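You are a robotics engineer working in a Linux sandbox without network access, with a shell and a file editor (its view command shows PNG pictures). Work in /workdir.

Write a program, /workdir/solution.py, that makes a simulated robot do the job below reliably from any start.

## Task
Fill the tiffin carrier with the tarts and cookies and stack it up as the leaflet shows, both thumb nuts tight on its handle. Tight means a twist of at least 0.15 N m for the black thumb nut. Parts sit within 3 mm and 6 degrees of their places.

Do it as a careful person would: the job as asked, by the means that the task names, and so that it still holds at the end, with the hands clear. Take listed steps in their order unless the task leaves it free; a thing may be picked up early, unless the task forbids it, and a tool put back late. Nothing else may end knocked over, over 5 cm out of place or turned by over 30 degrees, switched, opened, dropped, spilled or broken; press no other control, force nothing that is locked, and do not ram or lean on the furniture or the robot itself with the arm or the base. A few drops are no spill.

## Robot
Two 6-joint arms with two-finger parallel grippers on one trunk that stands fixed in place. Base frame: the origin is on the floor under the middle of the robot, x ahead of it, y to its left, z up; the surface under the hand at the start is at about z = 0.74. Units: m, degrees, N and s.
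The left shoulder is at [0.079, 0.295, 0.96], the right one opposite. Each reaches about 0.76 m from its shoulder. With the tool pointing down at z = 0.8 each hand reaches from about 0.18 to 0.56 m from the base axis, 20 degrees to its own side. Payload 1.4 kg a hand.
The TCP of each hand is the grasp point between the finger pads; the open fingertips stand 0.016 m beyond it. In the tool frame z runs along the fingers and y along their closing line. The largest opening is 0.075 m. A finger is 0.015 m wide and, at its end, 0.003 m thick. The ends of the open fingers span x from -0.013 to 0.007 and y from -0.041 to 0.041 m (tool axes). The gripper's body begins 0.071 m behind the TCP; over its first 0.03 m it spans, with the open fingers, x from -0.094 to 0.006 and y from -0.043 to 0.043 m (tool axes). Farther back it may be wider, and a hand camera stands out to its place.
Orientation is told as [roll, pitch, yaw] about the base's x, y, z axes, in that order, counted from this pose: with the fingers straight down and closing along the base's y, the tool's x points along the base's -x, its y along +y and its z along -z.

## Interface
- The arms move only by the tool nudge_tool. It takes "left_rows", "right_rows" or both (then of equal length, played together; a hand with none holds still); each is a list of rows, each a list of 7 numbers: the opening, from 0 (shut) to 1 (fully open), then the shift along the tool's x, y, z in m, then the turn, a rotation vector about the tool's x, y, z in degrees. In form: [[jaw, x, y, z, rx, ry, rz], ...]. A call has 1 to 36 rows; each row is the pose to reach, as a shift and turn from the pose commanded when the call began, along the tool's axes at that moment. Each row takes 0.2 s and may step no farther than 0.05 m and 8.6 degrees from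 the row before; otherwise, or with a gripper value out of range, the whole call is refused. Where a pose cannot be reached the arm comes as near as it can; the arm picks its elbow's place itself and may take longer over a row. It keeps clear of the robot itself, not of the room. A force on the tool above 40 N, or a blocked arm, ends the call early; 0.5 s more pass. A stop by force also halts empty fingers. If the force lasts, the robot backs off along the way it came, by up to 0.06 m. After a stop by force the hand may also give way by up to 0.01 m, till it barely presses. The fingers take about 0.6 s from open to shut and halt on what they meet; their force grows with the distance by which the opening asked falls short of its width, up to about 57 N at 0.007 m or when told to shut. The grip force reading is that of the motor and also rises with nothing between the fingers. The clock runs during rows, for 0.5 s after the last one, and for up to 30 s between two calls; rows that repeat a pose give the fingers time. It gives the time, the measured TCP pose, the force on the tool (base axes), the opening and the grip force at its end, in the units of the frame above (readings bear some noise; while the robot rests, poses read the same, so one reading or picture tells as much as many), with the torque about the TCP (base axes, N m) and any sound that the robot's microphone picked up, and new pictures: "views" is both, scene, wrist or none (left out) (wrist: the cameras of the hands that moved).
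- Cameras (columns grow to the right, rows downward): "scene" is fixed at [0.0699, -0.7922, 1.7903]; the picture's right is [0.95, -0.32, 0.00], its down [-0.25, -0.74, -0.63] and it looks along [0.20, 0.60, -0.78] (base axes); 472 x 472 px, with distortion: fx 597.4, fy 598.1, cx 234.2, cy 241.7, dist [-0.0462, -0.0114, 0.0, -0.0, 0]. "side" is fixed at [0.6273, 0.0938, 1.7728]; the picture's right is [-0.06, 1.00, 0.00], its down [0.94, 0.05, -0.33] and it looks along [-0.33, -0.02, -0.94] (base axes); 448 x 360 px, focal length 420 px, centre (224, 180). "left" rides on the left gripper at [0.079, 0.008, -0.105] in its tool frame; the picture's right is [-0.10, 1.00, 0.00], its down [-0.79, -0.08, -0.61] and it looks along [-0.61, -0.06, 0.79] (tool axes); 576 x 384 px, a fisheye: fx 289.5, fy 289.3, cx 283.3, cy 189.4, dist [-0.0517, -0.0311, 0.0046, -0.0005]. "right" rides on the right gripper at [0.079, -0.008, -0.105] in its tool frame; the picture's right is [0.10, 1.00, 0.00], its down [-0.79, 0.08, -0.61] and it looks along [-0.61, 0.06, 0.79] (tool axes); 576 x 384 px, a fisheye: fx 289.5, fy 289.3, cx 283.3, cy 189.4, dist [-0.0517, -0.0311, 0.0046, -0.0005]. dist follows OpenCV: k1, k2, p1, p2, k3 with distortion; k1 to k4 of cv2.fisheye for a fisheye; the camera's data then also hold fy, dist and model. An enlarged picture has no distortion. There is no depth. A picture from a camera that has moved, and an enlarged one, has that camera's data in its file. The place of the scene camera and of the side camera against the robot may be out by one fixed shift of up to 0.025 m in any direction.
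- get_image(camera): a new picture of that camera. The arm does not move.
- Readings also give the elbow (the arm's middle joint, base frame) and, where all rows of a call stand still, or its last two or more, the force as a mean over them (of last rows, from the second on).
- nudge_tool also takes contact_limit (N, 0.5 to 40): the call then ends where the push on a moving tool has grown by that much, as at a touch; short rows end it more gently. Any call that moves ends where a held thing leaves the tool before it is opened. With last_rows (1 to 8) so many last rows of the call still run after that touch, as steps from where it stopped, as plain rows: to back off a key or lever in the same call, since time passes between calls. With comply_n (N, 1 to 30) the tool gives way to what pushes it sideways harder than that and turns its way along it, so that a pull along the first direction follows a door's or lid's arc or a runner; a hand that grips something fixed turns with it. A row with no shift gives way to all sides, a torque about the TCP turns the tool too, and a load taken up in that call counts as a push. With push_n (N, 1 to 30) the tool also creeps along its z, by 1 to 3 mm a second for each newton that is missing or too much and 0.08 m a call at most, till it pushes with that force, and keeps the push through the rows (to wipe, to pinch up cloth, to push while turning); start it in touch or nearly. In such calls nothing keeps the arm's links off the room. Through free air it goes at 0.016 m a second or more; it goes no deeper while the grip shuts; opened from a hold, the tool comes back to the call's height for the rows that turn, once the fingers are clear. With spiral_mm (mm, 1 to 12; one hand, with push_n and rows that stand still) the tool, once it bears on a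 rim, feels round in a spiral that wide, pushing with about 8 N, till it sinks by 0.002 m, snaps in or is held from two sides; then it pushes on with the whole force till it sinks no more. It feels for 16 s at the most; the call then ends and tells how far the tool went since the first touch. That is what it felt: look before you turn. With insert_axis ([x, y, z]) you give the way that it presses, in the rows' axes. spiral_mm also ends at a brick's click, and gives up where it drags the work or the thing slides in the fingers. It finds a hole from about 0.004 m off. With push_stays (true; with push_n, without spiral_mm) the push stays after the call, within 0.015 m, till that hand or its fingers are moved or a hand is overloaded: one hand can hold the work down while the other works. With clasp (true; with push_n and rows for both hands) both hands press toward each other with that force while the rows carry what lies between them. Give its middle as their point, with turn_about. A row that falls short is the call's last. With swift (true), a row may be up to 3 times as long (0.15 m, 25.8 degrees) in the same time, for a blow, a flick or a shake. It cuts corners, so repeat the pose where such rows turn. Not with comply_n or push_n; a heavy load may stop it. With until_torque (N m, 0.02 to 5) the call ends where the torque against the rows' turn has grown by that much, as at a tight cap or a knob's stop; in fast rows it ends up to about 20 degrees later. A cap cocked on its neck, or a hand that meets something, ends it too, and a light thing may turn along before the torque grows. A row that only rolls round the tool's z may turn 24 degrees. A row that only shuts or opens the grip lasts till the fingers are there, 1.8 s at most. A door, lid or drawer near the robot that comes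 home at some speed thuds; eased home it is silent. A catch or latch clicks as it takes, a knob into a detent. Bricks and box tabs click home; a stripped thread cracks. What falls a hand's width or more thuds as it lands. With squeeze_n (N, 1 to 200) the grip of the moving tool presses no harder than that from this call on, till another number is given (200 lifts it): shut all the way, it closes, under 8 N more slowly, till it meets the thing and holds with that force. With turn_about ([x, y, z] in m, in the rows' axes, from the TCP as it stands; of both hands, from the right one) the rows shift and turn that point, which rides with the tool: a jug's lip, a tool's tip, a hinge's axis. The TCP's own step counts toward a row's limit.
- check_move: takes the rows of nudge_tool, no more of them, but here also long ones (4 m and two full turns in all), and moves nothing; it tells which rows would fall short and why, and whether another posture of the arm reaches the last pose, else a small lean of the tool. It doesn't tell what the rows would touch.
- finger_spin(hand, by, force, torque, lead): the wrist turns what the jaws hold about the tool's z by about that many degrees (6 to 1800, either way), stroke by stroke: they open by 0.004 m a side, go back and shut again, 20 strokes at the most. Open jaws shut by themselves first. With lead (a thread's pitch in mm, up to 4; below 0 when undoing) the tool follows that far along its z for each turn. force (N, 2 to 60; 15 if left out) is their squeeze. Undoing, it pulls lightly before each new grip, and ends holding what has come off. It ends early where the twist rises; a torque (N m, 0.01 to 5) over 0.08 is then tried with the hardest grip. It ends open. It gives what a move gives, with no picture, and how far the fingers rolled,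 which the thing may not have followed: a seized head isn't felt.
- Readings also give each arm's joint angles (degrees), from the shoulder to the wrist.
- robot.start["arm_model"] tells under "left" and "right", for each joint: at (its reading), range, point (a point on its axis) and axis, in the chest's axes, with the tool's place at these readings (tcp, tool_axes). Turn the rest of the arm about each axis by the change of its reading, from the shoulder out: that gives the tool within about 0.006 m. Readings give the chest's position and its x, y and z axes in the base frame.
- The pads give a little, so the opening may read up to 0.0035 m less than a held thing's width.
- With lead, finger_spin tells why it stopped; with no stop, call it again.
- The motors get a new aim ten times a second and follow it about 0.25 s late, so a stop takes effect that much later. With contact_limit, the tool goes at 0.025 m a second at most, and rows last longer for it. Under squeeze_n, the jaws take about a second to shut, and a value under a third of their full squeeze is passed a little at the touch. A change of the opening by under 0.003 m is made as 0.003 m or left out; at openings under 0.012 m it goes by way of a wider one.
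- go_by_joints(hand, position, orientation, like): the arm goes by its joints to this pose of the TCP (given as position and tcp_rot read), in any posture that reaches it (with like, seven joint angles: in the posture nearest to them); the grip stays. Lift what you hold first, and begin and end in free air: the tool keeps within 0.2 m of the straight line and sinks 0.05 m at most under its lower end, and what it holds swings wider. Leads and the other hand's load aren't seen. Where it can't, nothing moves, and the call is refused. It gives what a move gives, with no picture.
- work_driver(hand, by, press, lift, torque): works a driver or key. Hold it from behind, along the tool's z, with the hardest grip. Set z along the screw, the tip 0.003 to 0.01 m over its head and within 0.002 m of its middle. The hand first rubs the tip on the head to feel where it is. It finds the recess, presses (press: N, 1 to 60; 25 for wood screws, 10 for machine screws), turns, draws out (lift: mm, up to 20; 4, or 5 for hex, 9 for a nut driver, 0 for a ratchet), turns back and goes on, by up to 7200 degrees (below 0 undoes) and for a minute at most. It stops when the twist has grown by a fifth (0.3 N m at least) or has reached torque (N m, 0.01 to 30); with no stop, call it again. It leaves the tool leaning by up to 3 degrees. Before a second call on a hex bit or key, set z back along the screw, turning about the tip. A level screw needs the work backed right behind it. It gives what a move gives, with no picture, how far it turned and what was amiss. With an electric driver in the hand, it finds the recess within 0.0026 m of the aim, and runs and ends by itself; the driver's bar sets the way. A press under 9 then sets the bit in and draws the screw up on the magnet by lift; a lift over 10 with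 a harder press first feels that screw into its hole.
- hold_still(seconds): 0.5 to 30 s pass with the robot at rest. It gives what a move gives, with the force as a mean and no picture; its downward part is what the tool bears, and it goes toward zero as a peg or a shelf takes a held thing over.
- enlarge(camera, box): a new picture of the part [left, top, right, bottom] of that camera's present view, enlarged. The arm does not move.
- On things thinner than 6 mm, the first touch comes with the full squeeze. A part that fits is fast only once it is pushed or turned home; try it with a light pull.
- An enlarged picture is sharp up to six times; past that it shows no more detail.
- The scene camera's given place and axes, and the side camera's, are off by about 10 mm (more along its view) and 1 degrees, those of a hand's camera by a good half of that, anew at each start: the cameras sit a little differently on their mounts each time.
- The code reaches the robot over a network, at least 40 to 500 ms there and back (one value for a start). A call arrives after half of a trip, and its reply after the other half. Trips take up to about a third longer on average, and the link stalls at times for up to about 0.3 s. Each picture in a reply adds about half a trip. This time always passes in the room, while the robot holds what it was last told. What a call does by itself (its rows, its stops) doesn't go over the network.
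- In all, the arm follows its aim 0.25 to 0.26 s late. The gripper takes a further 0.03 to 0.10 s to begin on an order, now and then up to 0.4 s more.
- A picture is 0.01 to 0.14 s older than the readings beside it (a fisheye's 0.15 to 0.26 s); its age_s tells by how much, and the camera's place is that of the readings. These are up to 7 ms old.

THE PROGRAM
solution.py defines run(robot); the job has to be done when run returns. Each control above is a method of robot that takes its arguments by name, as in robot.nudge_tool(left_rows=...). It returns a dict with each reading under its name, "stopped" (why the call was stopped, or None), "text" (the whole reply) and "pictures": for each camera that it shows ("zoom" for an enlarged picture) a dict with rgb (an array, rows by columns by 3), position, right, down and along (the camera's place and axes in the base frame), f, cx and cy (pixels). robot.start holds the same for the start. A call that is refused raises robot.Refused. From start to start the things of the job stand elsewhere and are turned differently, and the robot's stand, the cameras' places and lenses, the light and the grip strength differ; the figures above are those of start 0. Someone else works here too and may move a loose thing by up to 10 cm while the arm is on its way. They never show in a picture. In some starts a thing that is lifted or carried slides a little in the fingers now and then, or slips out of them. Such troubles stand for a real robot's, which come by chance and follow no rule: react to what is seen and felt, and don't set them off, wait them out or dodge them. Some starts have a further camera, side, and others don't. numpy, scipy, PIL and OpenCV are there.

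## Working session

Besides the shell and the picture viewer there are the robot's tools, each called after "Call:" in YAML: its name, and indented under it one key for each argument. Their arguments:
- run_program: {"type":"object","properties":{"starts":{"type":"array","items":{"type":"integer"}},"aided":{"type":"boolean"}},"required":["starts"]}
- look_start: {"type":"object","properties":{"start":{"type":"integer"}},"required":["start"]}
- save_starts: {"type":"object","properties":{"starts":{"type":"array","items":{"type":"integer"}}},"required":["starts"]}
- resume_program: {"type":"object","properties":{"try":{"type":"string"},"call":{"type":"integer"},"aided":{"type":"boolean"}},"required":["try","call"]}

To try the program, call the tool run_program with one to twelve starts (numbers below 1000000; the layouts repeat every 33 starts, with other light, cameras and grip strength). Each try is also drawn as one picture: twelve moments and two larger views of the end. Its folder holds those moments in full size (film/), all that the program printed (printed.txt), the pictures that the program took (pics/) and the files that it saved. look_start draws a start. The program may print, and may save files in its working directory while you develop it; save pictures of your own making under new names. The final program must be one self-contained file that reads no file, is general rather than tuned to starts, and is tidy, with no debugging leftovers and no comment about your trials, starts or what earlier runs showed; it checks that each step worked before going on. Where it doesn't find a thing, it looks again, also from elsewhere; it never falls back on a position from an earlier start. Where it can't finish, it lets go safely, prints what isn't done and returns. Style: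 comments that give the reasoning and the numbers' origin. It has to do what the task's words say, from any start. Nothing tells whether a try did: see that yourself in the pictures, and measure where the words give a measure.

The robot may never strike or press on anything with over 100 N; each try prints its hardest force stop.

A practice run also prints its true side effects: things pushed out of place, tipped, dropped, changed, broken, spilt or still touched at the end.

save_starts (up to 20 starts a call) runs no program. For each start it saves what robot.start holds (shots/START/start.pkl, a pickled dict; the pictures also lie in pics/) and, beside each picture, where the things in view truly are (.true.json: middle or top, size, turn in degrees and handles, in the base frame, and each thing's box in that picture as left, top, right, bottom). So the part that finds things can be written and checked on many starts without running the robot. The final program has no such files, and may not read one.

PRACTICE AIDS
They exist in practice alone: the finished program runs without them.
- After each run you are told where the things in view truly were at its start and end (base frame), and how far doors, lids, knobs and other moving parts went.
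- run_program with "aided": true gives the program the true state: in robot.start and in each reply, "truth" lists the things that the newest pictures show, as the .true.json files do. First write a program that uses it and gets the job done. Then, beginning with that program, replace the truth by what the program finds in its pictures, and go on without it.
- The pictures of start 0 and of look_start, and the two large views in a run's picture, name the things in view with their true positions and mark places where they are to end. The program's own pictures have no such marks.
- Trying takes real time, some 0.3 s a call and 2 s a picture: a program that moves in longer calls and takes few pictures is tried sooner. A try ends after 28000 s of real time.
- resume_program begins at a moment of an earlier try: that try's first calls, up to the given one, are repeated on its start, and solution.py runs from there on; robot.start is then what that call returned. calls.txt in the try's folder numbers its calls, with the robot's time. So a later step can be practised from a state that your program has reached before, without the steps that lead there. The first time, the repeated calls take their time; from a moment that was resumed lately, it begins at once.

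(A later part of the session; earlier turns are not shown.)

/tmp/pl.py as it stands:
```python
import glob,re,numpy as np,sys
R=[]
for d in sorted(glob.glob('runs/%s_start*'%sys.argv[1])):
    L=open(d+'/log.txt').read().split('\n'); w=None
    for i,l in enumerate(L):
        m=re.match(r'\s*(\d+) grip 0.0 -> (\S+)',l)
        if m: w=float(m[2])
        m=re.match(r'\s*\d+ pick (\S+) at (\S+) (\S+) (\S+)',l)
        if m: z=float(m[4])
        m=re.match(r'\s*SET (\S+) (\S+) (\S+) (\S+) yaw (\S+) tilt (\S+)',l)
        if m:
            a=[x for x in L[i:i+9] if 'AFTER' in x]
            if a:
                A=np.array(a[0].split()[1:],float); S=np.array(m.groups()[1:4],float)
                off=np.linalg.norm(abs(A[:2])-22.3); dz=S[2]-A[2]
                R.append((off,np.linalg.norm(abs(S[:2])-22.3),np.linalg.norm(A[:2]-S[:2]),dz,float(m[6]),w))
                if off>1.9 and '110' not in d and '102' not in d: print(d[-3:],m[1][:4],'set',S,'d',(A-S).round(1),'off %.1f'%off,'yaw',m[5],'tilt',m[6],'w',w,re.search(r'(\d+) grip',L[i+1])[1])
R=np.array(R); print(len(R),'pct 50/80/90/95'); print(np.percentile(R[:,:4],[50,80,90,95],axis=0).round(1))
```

```bash
cd /workdir; cat src/d_arm.py src/e_grasp.py
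```

```text
# ---------------------------------------------------------------------------------------------
# The arms.
# ---------------------------------------------------------------------------------------------
JOINTS = [0, 1, 3, 4, 5, 6]  # the third of the seven readings is no joint on this arm
BENT_ELBOW = 20.0  # the elbow reads 14 degrees when straight; near that it is slow to answer
FRICTION = np.array([0.2, 0.3, 0.22, 0.22, 0.22, 0.22])  # degrees that each joint trails its aim by, as read
# A sway of the aims that dies away leaves each joint in the middle of that band; with these signs the
# joints' sways mostly cancel at the fingers.
SHAKE = np.outer([0.5, -0.5, 0.4, -0.35, 0.3, -0.25, 0.2, -0.1, 0], [1, 1, -1, 1, 1, 1])


class Kinematics:
    """A waist, three parallel pitch joints, a wrist swing and a roll; the last two axes meet."""

    def __init__(self, model, chest):
        self.at = np.array(model["at"], float)[JOINTS]
        self.limits = np.array(model["range"], float)[JOINTS]
        self.limits[2, 0] = BENT_ELBOW
        self.points = points = np.array(model["point"], float)[JOINTS] + chest
        self.axes = unit(np.array(model["axis"], float)[JOINTS])
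        self.home = shift(*(np.array(model["tcp"]) + chest))
        self.home[:3, :3] = Rotation.from_matrix(np.array(model["tool_axes"]).T).as_matrix()
        self.waist = points[0]
        wrist = points[5] + self.axes[5] * ((points[4] - points[5]) @ self.axes[5])
        self.wrist = apply(inv(self.home), wrist)
        out = np.cross(self.axes[1], UP)
        shoulder, elbow, bend, end = (complex((p - self.waist) @ out, p[2]) for p in (*points[1:4], wrist))
        self.shoulder, self.links = shoulder, (abs(elbow - shoulder), abs(bend - elbow), abs(end - bend))
        self.signs = np.sign([self.axes[0, 2], -1, 1, 1, self.axes[4] @ out, -self.axes[5, 2]])
        self.zero = np.zeros(6)
        self.zero = self.solve(self.home) - self.at

    def forward(self, angles):
        T = np.eye(4)
        for point, axis, angle in zip(self.points, self.axes, angles - self.at):
            joint = turn(*axis * angle)
            joint[:3, 3] = point - joint[:3, :3] @ point
            T = T @ joint
        return T @ self.home

    def solve(self, T):
        """The joint angles, elbow up, for one tool pose or many; out of reach the arm is straight."""
        x, y, fingers = T[..., :3, 0], T[..., :3, 1], T[..., :3, 2]
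        wrist = T[..., :3, :3] @ self.wrist + T[..., :3, 3]
        level = (wrist - self.waist) * [1, 1, 0]
        out = unit(level)
        left = np.cross(UP, out)
        swing_axis = unit(np.cross(fingers, left))
        pitch = np.arctan2(fingers[..., 2], dot(fingers, out))  # the last link points the way the fingers do
        upper, fore, last = self.links
        reach = norm(level) + 1j * wrist[..., 2] - last * np.exp(1j * pitch) - self.shoulder
        elbow = np.arccos(np.clip((abs(reach) ** 2 - upper ** 2 - fore ** 2) / (2 * upper * fore), -1, 1))
        rise = np.angle(reach) + np.arctan2(fore * np.sin(elbow), upper + fore * np.cos(elbow))
        angles = [np.arctan2(out[..., 1], out[..., 0]), rise, elbow, rise - elbow - pitch,
                  np.arcsin(dot(fingers, left)), np.arctan2(dot(y, swing_axis), -dot(x, swing_axis))]
        return np.degrees(np.stack(angles, -1)) * self.signs - self.zero


class Arm:
    """One arm with its gripper and its camera. Its poses are true ones, as far as it is calibrated."""

    def __init__(self, robot, side):
        self.robot, self.side = robot, side
        self.kin = Kinematics(robot.start["arm_model"][side], np.array(robot.start["chest position"]))
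        self.load = self.held = None  # the part in the hand, and its pose in the tool frame
        self.grasp = self.origin = None  # how it was taken, and from where
        self.looks = 0  # how often it has been seen there
        self.take(robot.start)
        self.opening = OPEN
        self.lead = np.zeros(6)  # how far each joint's aim is ahead of the joint
        self.snags = []  # postures that it could not get to
        self.lens = View(robot.start["pictures"][side], np.eye(4))
        self.mount = self.told_mount = inv(self.read) @ reported_camera(robot.start["pictures"][side])
        self.set_errors(np.zeros(9))

    def set_errors(self, errors):
        """Six errors of the joints' readings, and the error of the tool's place in the start posture."""
        self.errors = errors
        self.offset = shift(*(errors[6:] + pos(self.kin.home) - pos(self.kin.forward(self.kin.at + errors[:6]))))

    def find_mount(self, pictures):
        """The camera sits up to a centimetre off its told place; the fingers' outline in its pictures tells how."""
        sides = [FINGER_CORNERS * [1, s, 1] + [0, s * self.width / 2, 0] for s in SIDES]
        lines = [line(corners[a], corners[b]) for corners in sides for a, b in FINGER_EDGES]
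        outline = tuple(np.concatenate(part) for part in zip(*lines))
        seen = [(View(picture, self.told_mount), outline) for picture in pictures]
        eye, still = pos(self.told_mount), np.eye(4)
        steps = steps_around(seen[0][0], TIP, 15 * MM, 15 * MM, MM)
        spread = np.array([5 * MM] * 3 + [0.35] * 3)
        tries = [refine(shift(*d[:3]), seen, still, spread, eye, (2, 2, 1.4, 1, 1, 0.7, 0.7))
                 for d, _ in search(still, seen, eye, steps, 0.7 * MM)]
        self.mount = inv(max(tries, key=lambda t: t[1])[0]) @ self.told_mount

    def take(self, reply):
        self.read = shift(*reply[self.side + "_position"]) @ TOOL_DOWN
        self.read[:3, :3] = Rotation.from_euler("xyz", reply[self.side + "_tcp_rot"], degrees=True).as_matrix() @ self.read[:3, :3]
        self.width = reply[self.side + "_grip_width"]
        self.reply = reply
        self.take_angles(self.kin.solve(self.read))

    def take_angles(self, angles):
        self.angles = angles
        if self.load:
            self.load.T = self.T @ self.held

    def pose_at(self, angles):
        return self.offset @ self.kin.forward(angles + self.errors[:6])

    def angles_for(self, T):
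        return self.kin.solve(inv(self.offset) @ T) - self.errors[:6]

    @property
    def T(self):
        return self.pose_at(self.angles)

    def spare(self, T):
        """Degrees that each joint has to spare at T (one pose or many); those of a nearly straight elbow count for less."""
        angles = self.angles_for(T)
        return np.minimum((angles - self.kin.limits[:, 0]) * [1, 1, 0.6, 1, 1, 1], self.kin.limits[:, 1] - angles)

    def margin(self, T):
        return self.spare(T).min(-1)

    def within_reach(self, T, margin=8.0):
        """T, moved to or from the waist as far as shoulder and elbow need for this margin, and turned as far as the wrist does."""
        out = unit((pos(T) - self.kin.waist) * [1, 1, 0])
        poses = np.array([shift(*out * d) @ T for d in sorted(span(0.15, 0.005), key=abs)])
        angles = self.angles_for(poses[np.minimum(self.spare(poses)[:, 1:3].min(1), margin).argmax()])
        return self.pose_at(np.clip(angles, *(self.kin.limits + [margin, -margin]).T))

    def call(self, name, **arguments):
        reply = getattr(self.robot, name)(**arguments)
        self.take(reply)
        return reply

    def play(self, steps, **options):
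        """Play rows, given as poses relative to the tool; tells whether they ran to their end."""
        rows = [[self.opening / OPEN, *pos(S), *Rotation.from_matrix(S[:3, :3]).as_rotvec(degrees=True)] for S in steps]
        reply = self.call("nudge_tool", **{self.side + "_rows": np.round(rows, 6).tolist()}, **options)
        if self.load and "left the tool" in (reply["stopped"] or ""):
            raise Lost("the %s slipped in the fingers" % self.load.name)
        return not reply["stopped"]

    def follow(self, path, pace=0.03, rest=1, shake=False, **options):
        """Go through the poses at up to pace (m) a row, setting out and arriving gently.

        Rows are reckoned from the measured pose, so whatever the soft joints fell short by is made up.
        """
        path = [self.T, *path]
        gaps = [gap(a, b) for a, b in zip(path, path[1:])]
        rows = np.cumsum([0] + [max(norm(d[:3]) / pace, norm(d[3:]) / 7, 1e-6) for d in gaps])
        count = math.ceil(rows[-1] + min(2.4, 2 * rows[-1]))
        strides = [min(1, 0.3 * (k + 1), 0.3 * (count - k)) for k in range(count)]
        angles = self.angles
        push = np.clip(abs(self.angles_for(path[-1]) - angles) / FRICTION - 1, 0, 1)  # small moves would overshoot
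        aims = [self.kin.forward(angles + self.lead)]
        for at in np.cumsum(strides) / sum(strides) * rows[-1]:
            i = min(np.searchsorted(rows, at) - 1, len(gaps) - 1)
            before, angles = angles, self.angles_for(nudged(path[i], gaps[i] * (at - rows[i]) / (rows[i + 1] - rows[i])))
            # A joint that turns back stays put until its aim has crossed the band of its friction.
            self.lead = np.clip(self.lead + push * (angles - before), -FRICTION, FRICTION)
            aims.append(self.kin.forward(angles + self.lead))
        if shake:
            aims += [self.kin.forward(angles + sway) for sway in SHAKE]
        aims += aims[-1:] * rest
        done = all(self.play([inv(aims[i]) @ T for T in aims[i + 1:i + 37]], **options) for i in range(0, len(aims) - 1, 36))
        self.lead = np.zeros(6) if shake else np.clip(self.lead + angles - self.angles, -FRICTION, FRICTION)
        return done

    def settle(self, T, within=0.5 * MM, tries=4):
        """Close the last millimetres to T, which friction and sag leave."""
        for _ in range(tries):
            d = gap(self.T @ shift(*TIP), T @ shift(*TIP))
            if norm(d[:3]) < within and norm(d[3:]) < 0.5:
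                break
            self.follow([T], rest=0, shake=True)
            self.confirm(T, 9 * MM)

    def confirm(self, T, within):
        """Make sure that the hand has got to T; going on against what stopped it would only press harder."""
        if norm(pos(self.T) - pos(T)) > within:
            self.snags.append(self.angles_for(T))
            raise Failed("the %s hand fell short of its goal" % self.side)

    def play_poses(self, start, poses, **options):
        """Move the aim as from start through the poses; unlike follow, this keeps up any push that is on."""
        aims = [self.kin.forward(angles) for angles in self.angles_for(np.array([start, *poses]))]
        return self.play([inv(aims[0]) @ T for T in aims[1:]], **options)

    def press(self, depth):
        """Lower the aim by depth, so that the hand bears on what it meets; a depth below 0 takes that back."""
        self.play_poses(self.T, [raised(self.T, -depth * k / 4) for k in range(1, 5)])

    def grip(self, opening, **options):
        self.opening = opening
        self.play([np.eye(4)] * 3, **options)

    def holds(self):
        """Whether the part keeps the shut fingers apart; they give, and so does a pastry."""
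        return 0.4 * self.grasp.width < self.width < self.grasp.width + 3 * MM

    def picture(self):
        return self.robot.get_image(camera=self.side)["pictures"][self.side]

    def look(self, around):
        """A view from this hand's camera, enlarged to the points around.

        A picture is older than the readings beside it, so it is taken again if the arm was still creeping.
        """
        self.lens.T = self.T @ self.mount
        u = np.clip(self.lens.project(around), 0, self.lens.size - 1)
        middle, half = (u.min(0) + u.max(0)) / 2, max(np.ptp(u, axis=0).max() / 2, 40)
        box = np.r_[np.maximum(middle - half, 0), np.minimum(middle + half, self.lens.size)].astype(int).tolist()
        for _ in range(4):
            before, view = pos(self.T), self.view_of(self.robot.enlarge(camera=self.side, box=box)["pictures"]["zoom"], self.width)
            self.take_angles(view.angles)
            if norm(pos(self.T) - before) < 0.6 * MM:
                break
        return view

    def view_of(self, picture, opening):
        angles = self.kin.solve(reported_camera(picture) @ inv(self.told_mount))
        T = self.pose_at(angles)
        view = View(picture, T @ self.mount)
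        view.arm, view.angles = self, angles
        for piece in Gripper.at(opening).seen:
            view.block(apply(T, piece))
        return view


# ---------------------------------------------------------------------------------------------
# Grasps, and how well an arm can make them.
# ---------------------------------------------------------------------------------------------
class Grasp:
    """The tool's pose in a part's frame, with the pads' point depth (mm) behind the tips at point (mm)."""

    def __init__(self, point, yaw, tilt, depth, width, spare, roll=0.0, cost=0.0):
        self.T = tool(np.array(point) * MM, yaw, tilt, roll) @ shift(z=depth * MM - TIP[2])
        self.width, self.opening = width * MM, min(OPEN, (width + spare) * MM)
        self.parting = (width + spare / 2) * MM  # enough to let go
        self.cost = cost


def righting(z, width):
    """Grasps from every side, for a small part that lies on its side or on its head."""
    return [Grasp((0, 0, z), 0, tilt, depth, width, 12, cost=cost)
            for tilt in range(-180, 180, 5) if abs(tilt - 15) > 35 for depth, cost in ((5.5, 1), (3.5, 2.5))]


def stretching(width):
    """Grasps with the flattest hand whose camera stays off the table, for a small part at the end of the reach.

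    The tips get as far beyond the part's middle as they can; short of it, only friction keeps the part between them.
    """
    return [Grasp(turn(z=yaw)[:3, :3] @ [beyond, 0, z], yaw, tilt, 0, width, 12, cost=cost) for yaw in (-5, 0, 5)
            for tilt, z, beyond, cost in ((50, 11, 3.5, 6), (55, 15, 4, 11), (55, 15, 1.5, 21), (55, 15, -1, 33),
                                          (55, 15, -3.5, 47), (55, 15, -6.5, 63), (55, 15, -9.5, 80))]


TILTS = (0, 10, 20, 26, 32, 37, 42, 47)  # at 55 degrees the camera is down on the table
BACK_TILTS = (-30, -20, -10)  # the other way, the fingers' roots are down on it at 37
GRASPS = {
    # The bare base is light enough to be carried by the top of a rod.
    "base": [Grasp((ROD_X / MM, 0, 105), yaw, tilt, 5, 6, 22, cost=abs(abs(yaw) - 90) / 45)
             for yaw in (-135, -110, -90, -70, 70, 90, 110, 135, 180) for tilt in TILTS],
    # A tier is pinched by a divider, clear of the crossing one, with the tips' lower corner 1 mm over the floor.
    "tier": [Grasp(turn(z=yaw)[:3, :3] @ [along, 0, 5 + 5.5 * math.sin(math.radians(tilt))], yaw, tilt, 0, 3, 16)
             for yaw in (0, 90) for tilt in TILTS for along in (-15, 19) if along < 0 or tilt >= 20]
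            # Its wall gives a worse hold, but one that can be had farther off.
            + [Grasp(turn(z=yaw)[:3, :3] @ [0, 54.5 * side, 24], yaw, tilt, 4, 3, 16, cost=tilt / 6)
               for yaw in range(-60, 61, 15) for side in SIDES for tilt in (40, 47, 52, 57)],
    "lid": [Grasp((0, 0, 19.5), yaw, tilt, 7, 19.6, 16) for yaw in range(0, 180, 15) for tilt in TILTS],
    # A handle that lies on its side is taken from the way of its grip; turned up, it has the hand leaning back.
    "handle": [Grasp((0, 0, 47), 90, tilt, 10, 57.6, 16) for tilt in TILTS]
              + [Grasp((0, 0, 47), 90, tilt, 4, 57.6, 16, cost=8) for tilt in (-42, -50, -58)]
              + [Grasp((0, 0, 49.5), 0, tilt, 8, 18, 16, cost=0.5) for tilt in TILTS],
    "nut": [Grasp((0, 0, 12), 0, tilt, 6, 23.7, 14) for tilt in BACK_TILTS + TILTS] + stretching(23.7) + righting(11.5, 23.7),
    # A pastry is held by the rim of its cup. The cup's wall leans by 8 degrees, so the hand may, too.
    "pastry": [Grasp((0, 0, 13.4), 0, tilt, 5.5, 29.4, 12, roll, cost=abs(roll) / 20 + 2 * (tilt < -20))
               for tilt in BACK_TILTS + TILTS for roll in (-8, 0, 8)] + stretching(29.4) + righting(12, 29.4),
}
# A pastry keeps a dent from about 7 N on. A set squeeze is passed at the touch; measured, that is least near 1.8 N.
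SQUEEZE = {"nut": 30, "pastry": 1.8}  # any other part gets 200 N, which lifts the limit
ROUND = np.array([turn(z=yaw) for yaw in range(0, 360, 15)])
SYMMETRIES = {kind: ROUND if kind in ("nut", "pastry") else ROUND[::12] for kind in SHAPES}
SLIMMEST = tool([0, 0, 0], 0, 20)[2, :3]  # the tool's direction along which the fingers taper evenly
# The robot's own body with the margin that check_move keeps: the beam, and a column under each shoulder.
BODY = np.concatenate([np.c_[centres, np.full(len(centres), radius)] for centres, radius in (
    (grid([0.155], span(0.55, 0.01), np.linspace(0.807, 0.84, 4)), 0.01),
    (grid(np.arange(0.03, 0.15, 0.02), span(0.56, 0.02), [0.835]), 0.015),
    (grid([0.06], [-0.3, 0.3], np.arange(0.85, 1.06, 0.03)), 0.055))])


def near_balls(balls, point, reach=0.27):
    return balls[(norm(balls[:, :3] - point) < reach) & (balls[:, 2] + balls[:, 3] > point[2] - 0.03)]


def in_sight(eye, point, balls):
    """Whether nothing but a tier's wall or a low neighbour stands between the eye and a point."""
    balls = balls[(balls[:, 2] > point[2] + 0.025) | (norm(balls[:, :3] - point) > 0.08)]
    way = point - eye
    along = np.clip((balls[:, :3] - eye) @ way / (way @ way), 0, 1)
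    return (norm(balls[:, :3] - eye - along[:, None] * way) > balls[:, 3] + along * 0.012).all()


def slant_cost(poses):
    """On the carrier a small part is steered by a look down on it, which fails as the camera's line of sight flattens."""
    return (np.maximum(np.degrees(np.arccos(poses[:, 2, :3] @ unit(CAMERA))) - 55, 0) / 4.5) ** 2


def best_pose(arm, poses, opening, balls, lift, extra=0.0, watched=None, most=np.inf):
    """The cost and the index of the cheapest of these tool poses; the cost grows as room, reach and sight run out.

    The hand comes down from lift above, and has to see the point watched, or else what lies between its fingers.
    Poses that cost more than most are passed over.
    """
    hand = Gripper.at(opening)
    above = hand.lowest(poses) > TABLE
    if not above.any():
        return np.inf, None
    high = lifted(poses, lift)
    angles, high_angles, margin = arm.angles_for(poses), arm.angles_for(high), np.minimum(arm.margin(poses), arm.margin(high))
    costs = extra + (np.maximum(16 - margin, 0) / 12) ** 2 + ((angles[:, 4] - 90) / 45) ** 2 + (angles[:, 5] / 130) ** 2
    # Under some 35 degrees of bend the elbow creeps, and the hand is a centimetre from where it is read.
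    costs += (np.maximum(46 - np.minimum(angles, high_angles)[:, 2], 0) / 5.5) ** 2
    costs += 2 * (1 - poses[:, 2, :3] @ SLIMMEST) + 0.4 * np.minimum(abs(angles - arm.angles).max(1) / 40, 1)
    costs += sum(30 * (np.minimum(abs(angles - snag), abs(high_angles - snag)).max(1) < 8) for snag in arm.snags)
    costs[(margin < 0) | ~above] = np.inf
    best = np.inf, None
    for i in np.argsort(costs):
        if costs[i] >= most:
            break
        T, room = poses[i], hand.clearance(poses[i], balls)
        if T[0, 3] < BEAM_FACE + 0.22:  # on its way down the camera has to get past the beam
            room = min(room, *(hand.clearance(lifted(T, h), BODY) for h in (0.025, 0.05, 0.075, 0.1)))
        cost = costs[i] + (max(7 * MM - room, 0) / (2.5 * MM)) ** 2 + 40 * (room < -MM)  # grazing is the last resort
        if room > -3 * MM and cost < most:
            # Only the fingertips are steered by eye, so what stands farther from them gets twice the berth.
            beyond = balls[(norm(balls[:, :3] - pos(T)) > 0.05) & (balls[:, 0] > BEAM_FACE)]
            cost += (max(14 * MM - hand.clearance(T, beyond), 0) / (5 * MM)) ** 2
            point = pos(T) if watched is None else watched
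            for eye in (pos(lifted(T, h) @ arm.mount) for h in (min(lift, 0.045), 0.0)):
                cost += 6 * (not in_sight(eye, point, balls)) + 30 * (not past_beam(eye, point))
            if cost < most:
                best, most = (cost, i), cost
    return best
```

```bash
cd /workdir; cat dev/x23.py; cat /tmp/g4.py; cat build.sh
```

```text
def run(robot):
    J = make(robot); rng = np.random.default_rng(1)
    try:
        while not (J.stacked and len(J.filling) >= 4): J.open_steps()[0][1]()
    except (Failed, robot.Refused) as e:
        log('ERR', e); J.empty_hands()
    def st(arm): return '%.1f %.1f' % (arm.width * 1000, arm.reply[arm.side + '_grip_force'])
    def close(arm, m):
        pre = '- -'
        if m == 1: arm.grip(31.3 * MM); pre = st(arm)
        t0 = arm.reply['t']; F0 = np.array(arm.reply[arm.side + '_ft_force']); arm.grip(0, squeeze_n=1.8)
        return 'm%d %s dur %.1f pre %s dF %s' % (m, st(arm), arm.reply['t'] - t0, pre, f1(np.array(arm.reply[arm.side + '_ft_force']) - F0))
    def rows(arm, poses, ws):
        start = arm.T; aims = [arm.kin.forward(a) for a in arm.angles_for(np.array([start, *poses]))]
        R = [inv(aims[0]) @ T for T in aims[1:]]
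        arm.call('nudge_tool', **{arm.side + '_rows': [[w / OPEN, *pos(S), *Rotation.from_matrix(S[:3, :3]).as_rotvec(degrees=True)] for S, w in zip(R, ws)]}); arm.opening = ws[-1]
    def approach(t):
        ms = J.takes(t, t.T)
        if not ms or ms[0].cost > 16: return None
        m = ms[0]; arm, g = m.arm, m.grasp; t.T = m.start
        J.go(arm, raised(t.T @ g.T, HOVER), J.opening_for(t, g))
        for h in (CLOSE, 0):
            if not J.look_at_part(arm, t): arm.follow([raised(arm.T, .03)]); return None
            P = raised(t.T @ g.T, h); arm.follow([P], pace=.01, shake=True, rest=0); arm.settle(P, within=1.4 * MM)
        return arm, g
    def away(arm): arm.follow([raised(arm.T, .045)])
    for T in list(J.filling):
        try:
            J.filling = [x for x in J.filling if x is not T]; t = Thing('pineapple', 'pastry', J.carrier.T @ T); t.examined = True; J.loose.append(t)
            home = min(J.compartments(), key=lambda c: norm(pos(c) - pos(T)))
            r = approach(t)
            if not r: continue
            arm, g = r
            for k in range(30):
                if k % 5 == 0 and k:
                    if not J.look_at_part(arm, t): break
                    arm.follow([t.T @ g.T], pace=.01, shake=True, rest=0)
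                off = pos(inv(J.carrier.T) @ t.T) - pos(home); err = pos(inv(t.T @ g.T) @ arm.T)
                res = close(arm, (k + k // 10) % 2)
                log('RES tier', res, 'off', f1((J.carrier.T[:3, :3] @ off) @ arm.T[:3, :3] * 1000), 'out %.1f' % (off @ unit(pos(home) * [1, 1, 0]) * 1000), 'err', f1(err * 1000), yt(arm.T))
                w = arm.width; a = rng.uniform(0, 6.28); new = J.carrier.T[:3, :3] @ (np.array([math.cos(a), math.sin(a), 0]) * rng.uniform(2, 4.2) * MM - off * [1, 1, 0])
                P0 = arm.T; P1 = shift(*new) @ P0; t.T = shift(*new) @ shift(*P0[:3, 1] * err[1]) @ t.T
                P2 = shift(*rng.normal(0, 1.0, 3) * MM) @ t.T @ g.T
                rows(arm, [raised(P0, .003), raised(P1, .003), P1, P1, P1, P1, P1, P2, P2], [0, 0, 0, 0] + [g.parting] * 5)
                if w < .0226: break
            away(arm)
        except (Failed, robot.Refused) as e:
            log('ERR', e)
    ps = sorted([t for t in J.loose if t.kind == 'pastry' and t.doubt < .1 and not J.in_carrier(t)], key=lambda t: norm(pos(t.T)[:2] - MIDDLE))
    n = 0
    for t in ps:
        if n >= 64: break
        try:
            t.examined = True; r = approach(t)
            if not r: continue
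            arm, g = r
            for k in range(16):
                if k and not J.look_at_part(arm, t): break
                c = ('roll', 'high', 'xoff', 'yoff')[n // 2 % 4]; s = rng.choice([-1, 1]); P = t.T @ g.T
                P = {'roll': P @ shift(z=.0105) @ turn(x=16 * s) @ shift(z=-.0105), 'high': raised(P, .0045), 'xoff': shift(*unit(P[:3, 0] * [1, 1, 0]) * .005 * s) @ P, 'yoff': P @ shift(y=.004 * s)}[c]
                arm.follow([P], pace=.01, shake=True, rest=0)
                log('RES', c, close(arm, (n + n // 16) % 2), t.name); n += 1
                w = arm.width; arm.grip(g.opening)
                if w < .0226: break
            away(arm)
        except (Failed, robot.Refused) as e:
            log('ERR', e)
import glob,re,numpy as np,collections
D=collections.defaultdict(list)
for d in sorted(glob.glob('runs/048_start*')):
    for l in open(d+'/log.txt'):
        if l.startswith('RES'):
            p=l.split(); D[p[1],p[2]].append((float(p[3]),float(p[4]),float(p[6]),l.strip(),d[14:]))
for k in sorted(D):
    a=np.array([r[:3] for r in D[k]]); print(k,len(a),'hist w <22.6,<24,<25.5,<28,more',np.histogram(a[:,0],[0,22.6,24,25.5,28,99])[0],'F>7:',(a[:,1]>7).sum(),'dur',np.percentile(a[:,2],[10,50,90]))
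for k in sorted(D):
    for r in D[k]:
        if r[0]<22.6: print(r[4],r[3][4:135])
#!/bin/bash
# build.sh [dev files...]: solution.py = src/*.py + the given development files
cd /workdir; cat src/*.py "$@" > solution.py; python -c "import ast;ast.parse(open('/workdir/solution.py').read())"
```

```bash
cd /workdir; python /tmp/g4.py | cut -c1-150 | head -60; python /tmp/pl.py 048 | tail -12
```

```text
('high', 'm0') 82 hist w <22.6,<24,<25.5,<28,more [ 3  3 45 31  0] F>7: 2 dur [2.  2.1 2.4]
('high', 'm1') 81 hist w <22.6,<24,<25.5,<28,more [ 5 10 35 31  0] F>7: 1 dur [1.3 1.5 2. ]
('roll', 'm0') 84 hist w <22.6,<24,<25.5,<28,more [ 1  4 37 42  0] F>7: 4 dur [2.  2.2 2.5]
('roll', 'm1') 85 hist w <22.6,<24,<25.5,<28,more [ 1 11 37 36  0] F>7: 2 dur [1.3 1.6 2.1]
('tier', 'm0') 243 hist w <22.6,<24,<25.5,<28,more [  6  29  65 143   0] F>7: 4 dur [1.62 1.8  2.  ]
('tier', 'm1') 242 hist w <22.6,<24,<25.5,<28,more [ 16  24  74 128   0] F>7: 13 dur [1.4 1.5 2. ]
('xoff', 'm0') 78 hist w <22.6,<24,<25.5,<28,more [ 1  2 40 35  0] F>7: 3 dur [1.9 2.1 2.3]
('xoff', 'm1') 78 hist w <22.6,<24,<25.5,<28,more [ 1 14 35 28  0] F>7: 2 dur [1.3 1.6 2. ]
('yoff', 'm0') 77 hist w <22.6,<24,<25.5,<28,more [ 2  4 41 30  0] F>7: 0 dur [2.  2.1 2.4]
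('yoff', 'm1') 76 hist w <22.6,<24,<25.5,<28,more [ 4 10 26 36  0] F>7: 3 dur [1.4  1.6  2.05]
1 high m0 22.3 12.7 dur 2.6 pre - - dF -1.9 -0.6 0.8 chocolate
13 high m0 0.0 31.7 dur 3.7 pre - - dF 1.6 0.7 -0.1 cashew
9 high m0 6.5 0.0 dur 2.9 pre - - dF 3.7 0.9 -0.7 cashew
0 high m1 21.7 6.5 dur 2.1 pre 29.3 0.1 dF 0.3 1.5 2.0 cashew
0 high m1 20.9 1.2 dur 1.9 pre 29.5 0.0 dF -4.5 -2.8 1.7 cashew
21 high m1 22.1 5.4 dur 2.0 pre 29.8 0.0 dF 0.8 1.1 -0.7 chocolate
25 high m1 21.9 5.3 dur 1.9 pre 29.9 0.0 dF -0.1 0.1 0.1 chocolate
3 high m1 21.6 10.9 dur 1.9 pre 30.8 0.0 dF 3.1 0.5 0.8 chocolate
23 roll m0 21.1 2.9 dur 2.9 pre - - dF -1.4 0.5 -0.9 chocolate
25 roll m1 22.4 2.9 dur 1.4 pre 29.8 0.0 dF 0.6 -0.5 -0.4 cashew
0 tier m0 22.5 5.9 dur 2.4 pre - - dF 1.2 0.9 1.5 off 3.2 3.5 -0.2 out -2.2 err -0.2 -1.6 -0.4 yaw 31 tilt 20
1 tier m0 22.3 6.2 dur 2.4 pre - - dF 3.5 4.0 -0.9 off -2.1 -2.9 1.1 out 1.7 err 1.7 1.9 2.6 yaw 25 tilt 21
1 tier m0 22.3 5.6 dur 2.4 pre - - dF -2.0 0.2 1.3 off -1.3 -3.5 1.5 out 2.5 err 1.1 1.5 -0.6 yaw -39 tilt 20
13 tier m0 21.1 16.8 dur 2.2 pre - - dF 4.0 -1.7 0.3 off 2.6 -3.6 -1.5 out -3.7 err -2.8 1.2 -2.4 yaw 59 tilt 20
21 tier m0 22.1 15.0 dur 2.4 pre - - dF 4.7 -4.9 -0.8 off -0.5 -4.6 0.9 out 1.9 err -1.5 1.3 -1.0 yaw -2 tilt 10
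23 tier m0 22.4 5.8 dur 2.5 pre - - dF -0.3 -0.4 0.5 off -1.6 0.7 1.0 out 1.9 err 1.5 0.2 -1.0 yaw 134 tilt 20
0 tier m1 21.6 19.9 dur 1.9 pre 29.5 0.4 dF 0.3 0.2 1.6 off 1.0 2.5 -0.4 out -1.5 err -1.2 -2.4 -0.1 yaw -34 tilt 21
0 tier m1 20.7 3.1 dur 2.2 pre 29.8 0.0 dF -1.5 -0.2 1.5 off 1.1 0.5 -0.7 out -1.4 err -2.6 -0.1 -1.3 yaw 148 tilt 20
1 tier m1 20.9 13.7 dur 2.3 pre 29.9 0.1 dF 4.0 5.5 -1.0 off 1.1 -4.8 0.7 out -1.0 err 0.4 -2.3 -0.7 yaw 125 tilt 20
1 tier m1 21.2 5.6 dur 1.9 pre 29.2 0.3 dF -4.7 3.2 0.8 off 1.0 -4.1 0.6 out 2.1 err -1.3 1.1 -1.1 yaw 20 tilt -20
13 tier m1 21.8 6.9 dur 2.0 pre 29.8 0.1 dF -5.0 2.3 1.0 off -1.9 1.2 1.2 out 2.4 err 0.6 0.2 -0.5 yaw -120 tilt 20
21 tier m1 20.4 11.9 dur 2.1 pre 29.5 0.0 dF -1.1 0.4 0.7 off -1.0 3.2 0.7 out 1.8 err -2.0 -2.4 -1.5 yaw 12 tilt 21
23 tier m1 21.9 12.1 dur 2.1 pre 31.6 0.0 dF -3.8 0.8 1.7 off -1.2 0.2 0.2 out 1.1 err 1.8 1.1 -1.0 yaw -34 tilt 20
23 tier m1 21.1 3.2 dur 2.9 pre 31.1 0.1 dF 1.5 3.4 0.2 off 1.0 5.3 0.3 out -1.1 err -2.6 -1.3 -2.1 yaw 47 tilt 20
23 tier m1 21.3 11.3 dur 2.1 pre 31.1 0.1 dF -2.5 -0.3 2.4 off -3.8 2.2 2.1 out 4.2 err 0.9 -3.2 -1.5 yaw -131 tilt 20
3 tier m1 22.1 6.9 dur 1.7 pre 29.7 0.0 dF 8.1 5.2 1.1 off -3.1 0.0 1.4 out 3.3 err 0.4 1.3 0.1 yaw 59 tilt 20
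3 tier m1 21.8 14.8 dur 1.9 pre 31.4 0.0 dF -4.8 4.9 1.0 off 0.3 -1.8 0.2 out -0.6 err -1.3 -0.3 0.3 yaw -122 tilt 20
3 tier m1 22.4 21.4 dur 1.9 pre 30.0 0.1 dF -8.4 5.1 -0.8 off -2.4 2.1 1.0 out 2.7 err -1.0 -1.5 -2.6 yaw -21 tilt 21
3 tier m1 21.6 3.8 dur 2.1 pre 29.7 0.1 dF 7.0 -5.9 0.0 off 3.9 -0.9 -1.4 out 4.1 err -0.8 3.3 -0.0 yaw -43 tilt 10
9 tier m1 21.9 9.5 dur 2.0 pre 30.8 0.1 dF 1.7 3.1 -0.1 off -3.0 2.4 1.4 out 3.7 err 0.3 0.3 -1.2 yaw 31 tilt 21
9 tier m1 20.8 3.5 dur 1.7 pre 31.1 0.0 dF -1.2 1.7 1.5 off 2.8 -2.1 -0.6 out -2.3 err -0.6 0.3 0.2 yaw -35 tilt 20
9 tier m1 21.6 7.8 dur 2.0 pre 29.7 0.1 dF 3.7 -1.0 -0.8 off -1.3 -6.0 -0.0 out -0.1 err -2.8 4.0 -0.2 yaw -148 tilt 21
16 xoff m0 20.8 14.3 dur 2.9 pre - - dF 5.4 3.7 -0.6 chocolate
16 xoff m1 21.4 13.2 dur 2.2 pre 31.3 0.0 dF 7.7 6.4 -0.1 cashew
13 yoff m0 21.6 6.7 dur 2.6 pre - - dF 9.4 -3.3 -0.7 chocolate
25 yoff m0 21.7 4.7 dur 2.7 pre - - dF -3.7 -1.6 2.8 chocolate
1 yoff m1 21.6 11.9 dur 2.0 pre 31.3 0.0 dF -4.6 0.2 -0.1 chocolate
15 yoff m1 20.5 2.6 dur 1.9 pre 29.8 0.0 dF -0.5 1.1 0.1 chocolate
21 yoff m1 21.4 7.1 dur 2.2 pre 31.7 0.1 dF 2.0 0.1 0.3 cashew
9 yoff m1 20.8 12.1 dur 2.0 pre 29.7 0.0 dF -0.3 1.7 1.2 cashew
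rt1 pine set [21.7 22.  12.7] d [-2.2  0.3 -0.8] off 2.8 yaw 141 tilt 21 w 25.2 153
rt1 pine set [-23.9  22.6  11.5] d [-1.2  0.7  0.6] off 3.0 yaw 69 tilt 10 w 26.6 237
rt3 pine set [22.1 21.9 11.6] d [-0.5 -1.9  0.4] off 2.4 yaw -8 tilt 26 w 26.9 267
27 pct 50/80/90/95
[[0.9 0.7 0.9 2.5]
 [1.6 0.8 1.5 3.3]
 [2.  1.4 2.  4.2]
 [2.7 1.6 2.2 5.5]]
```

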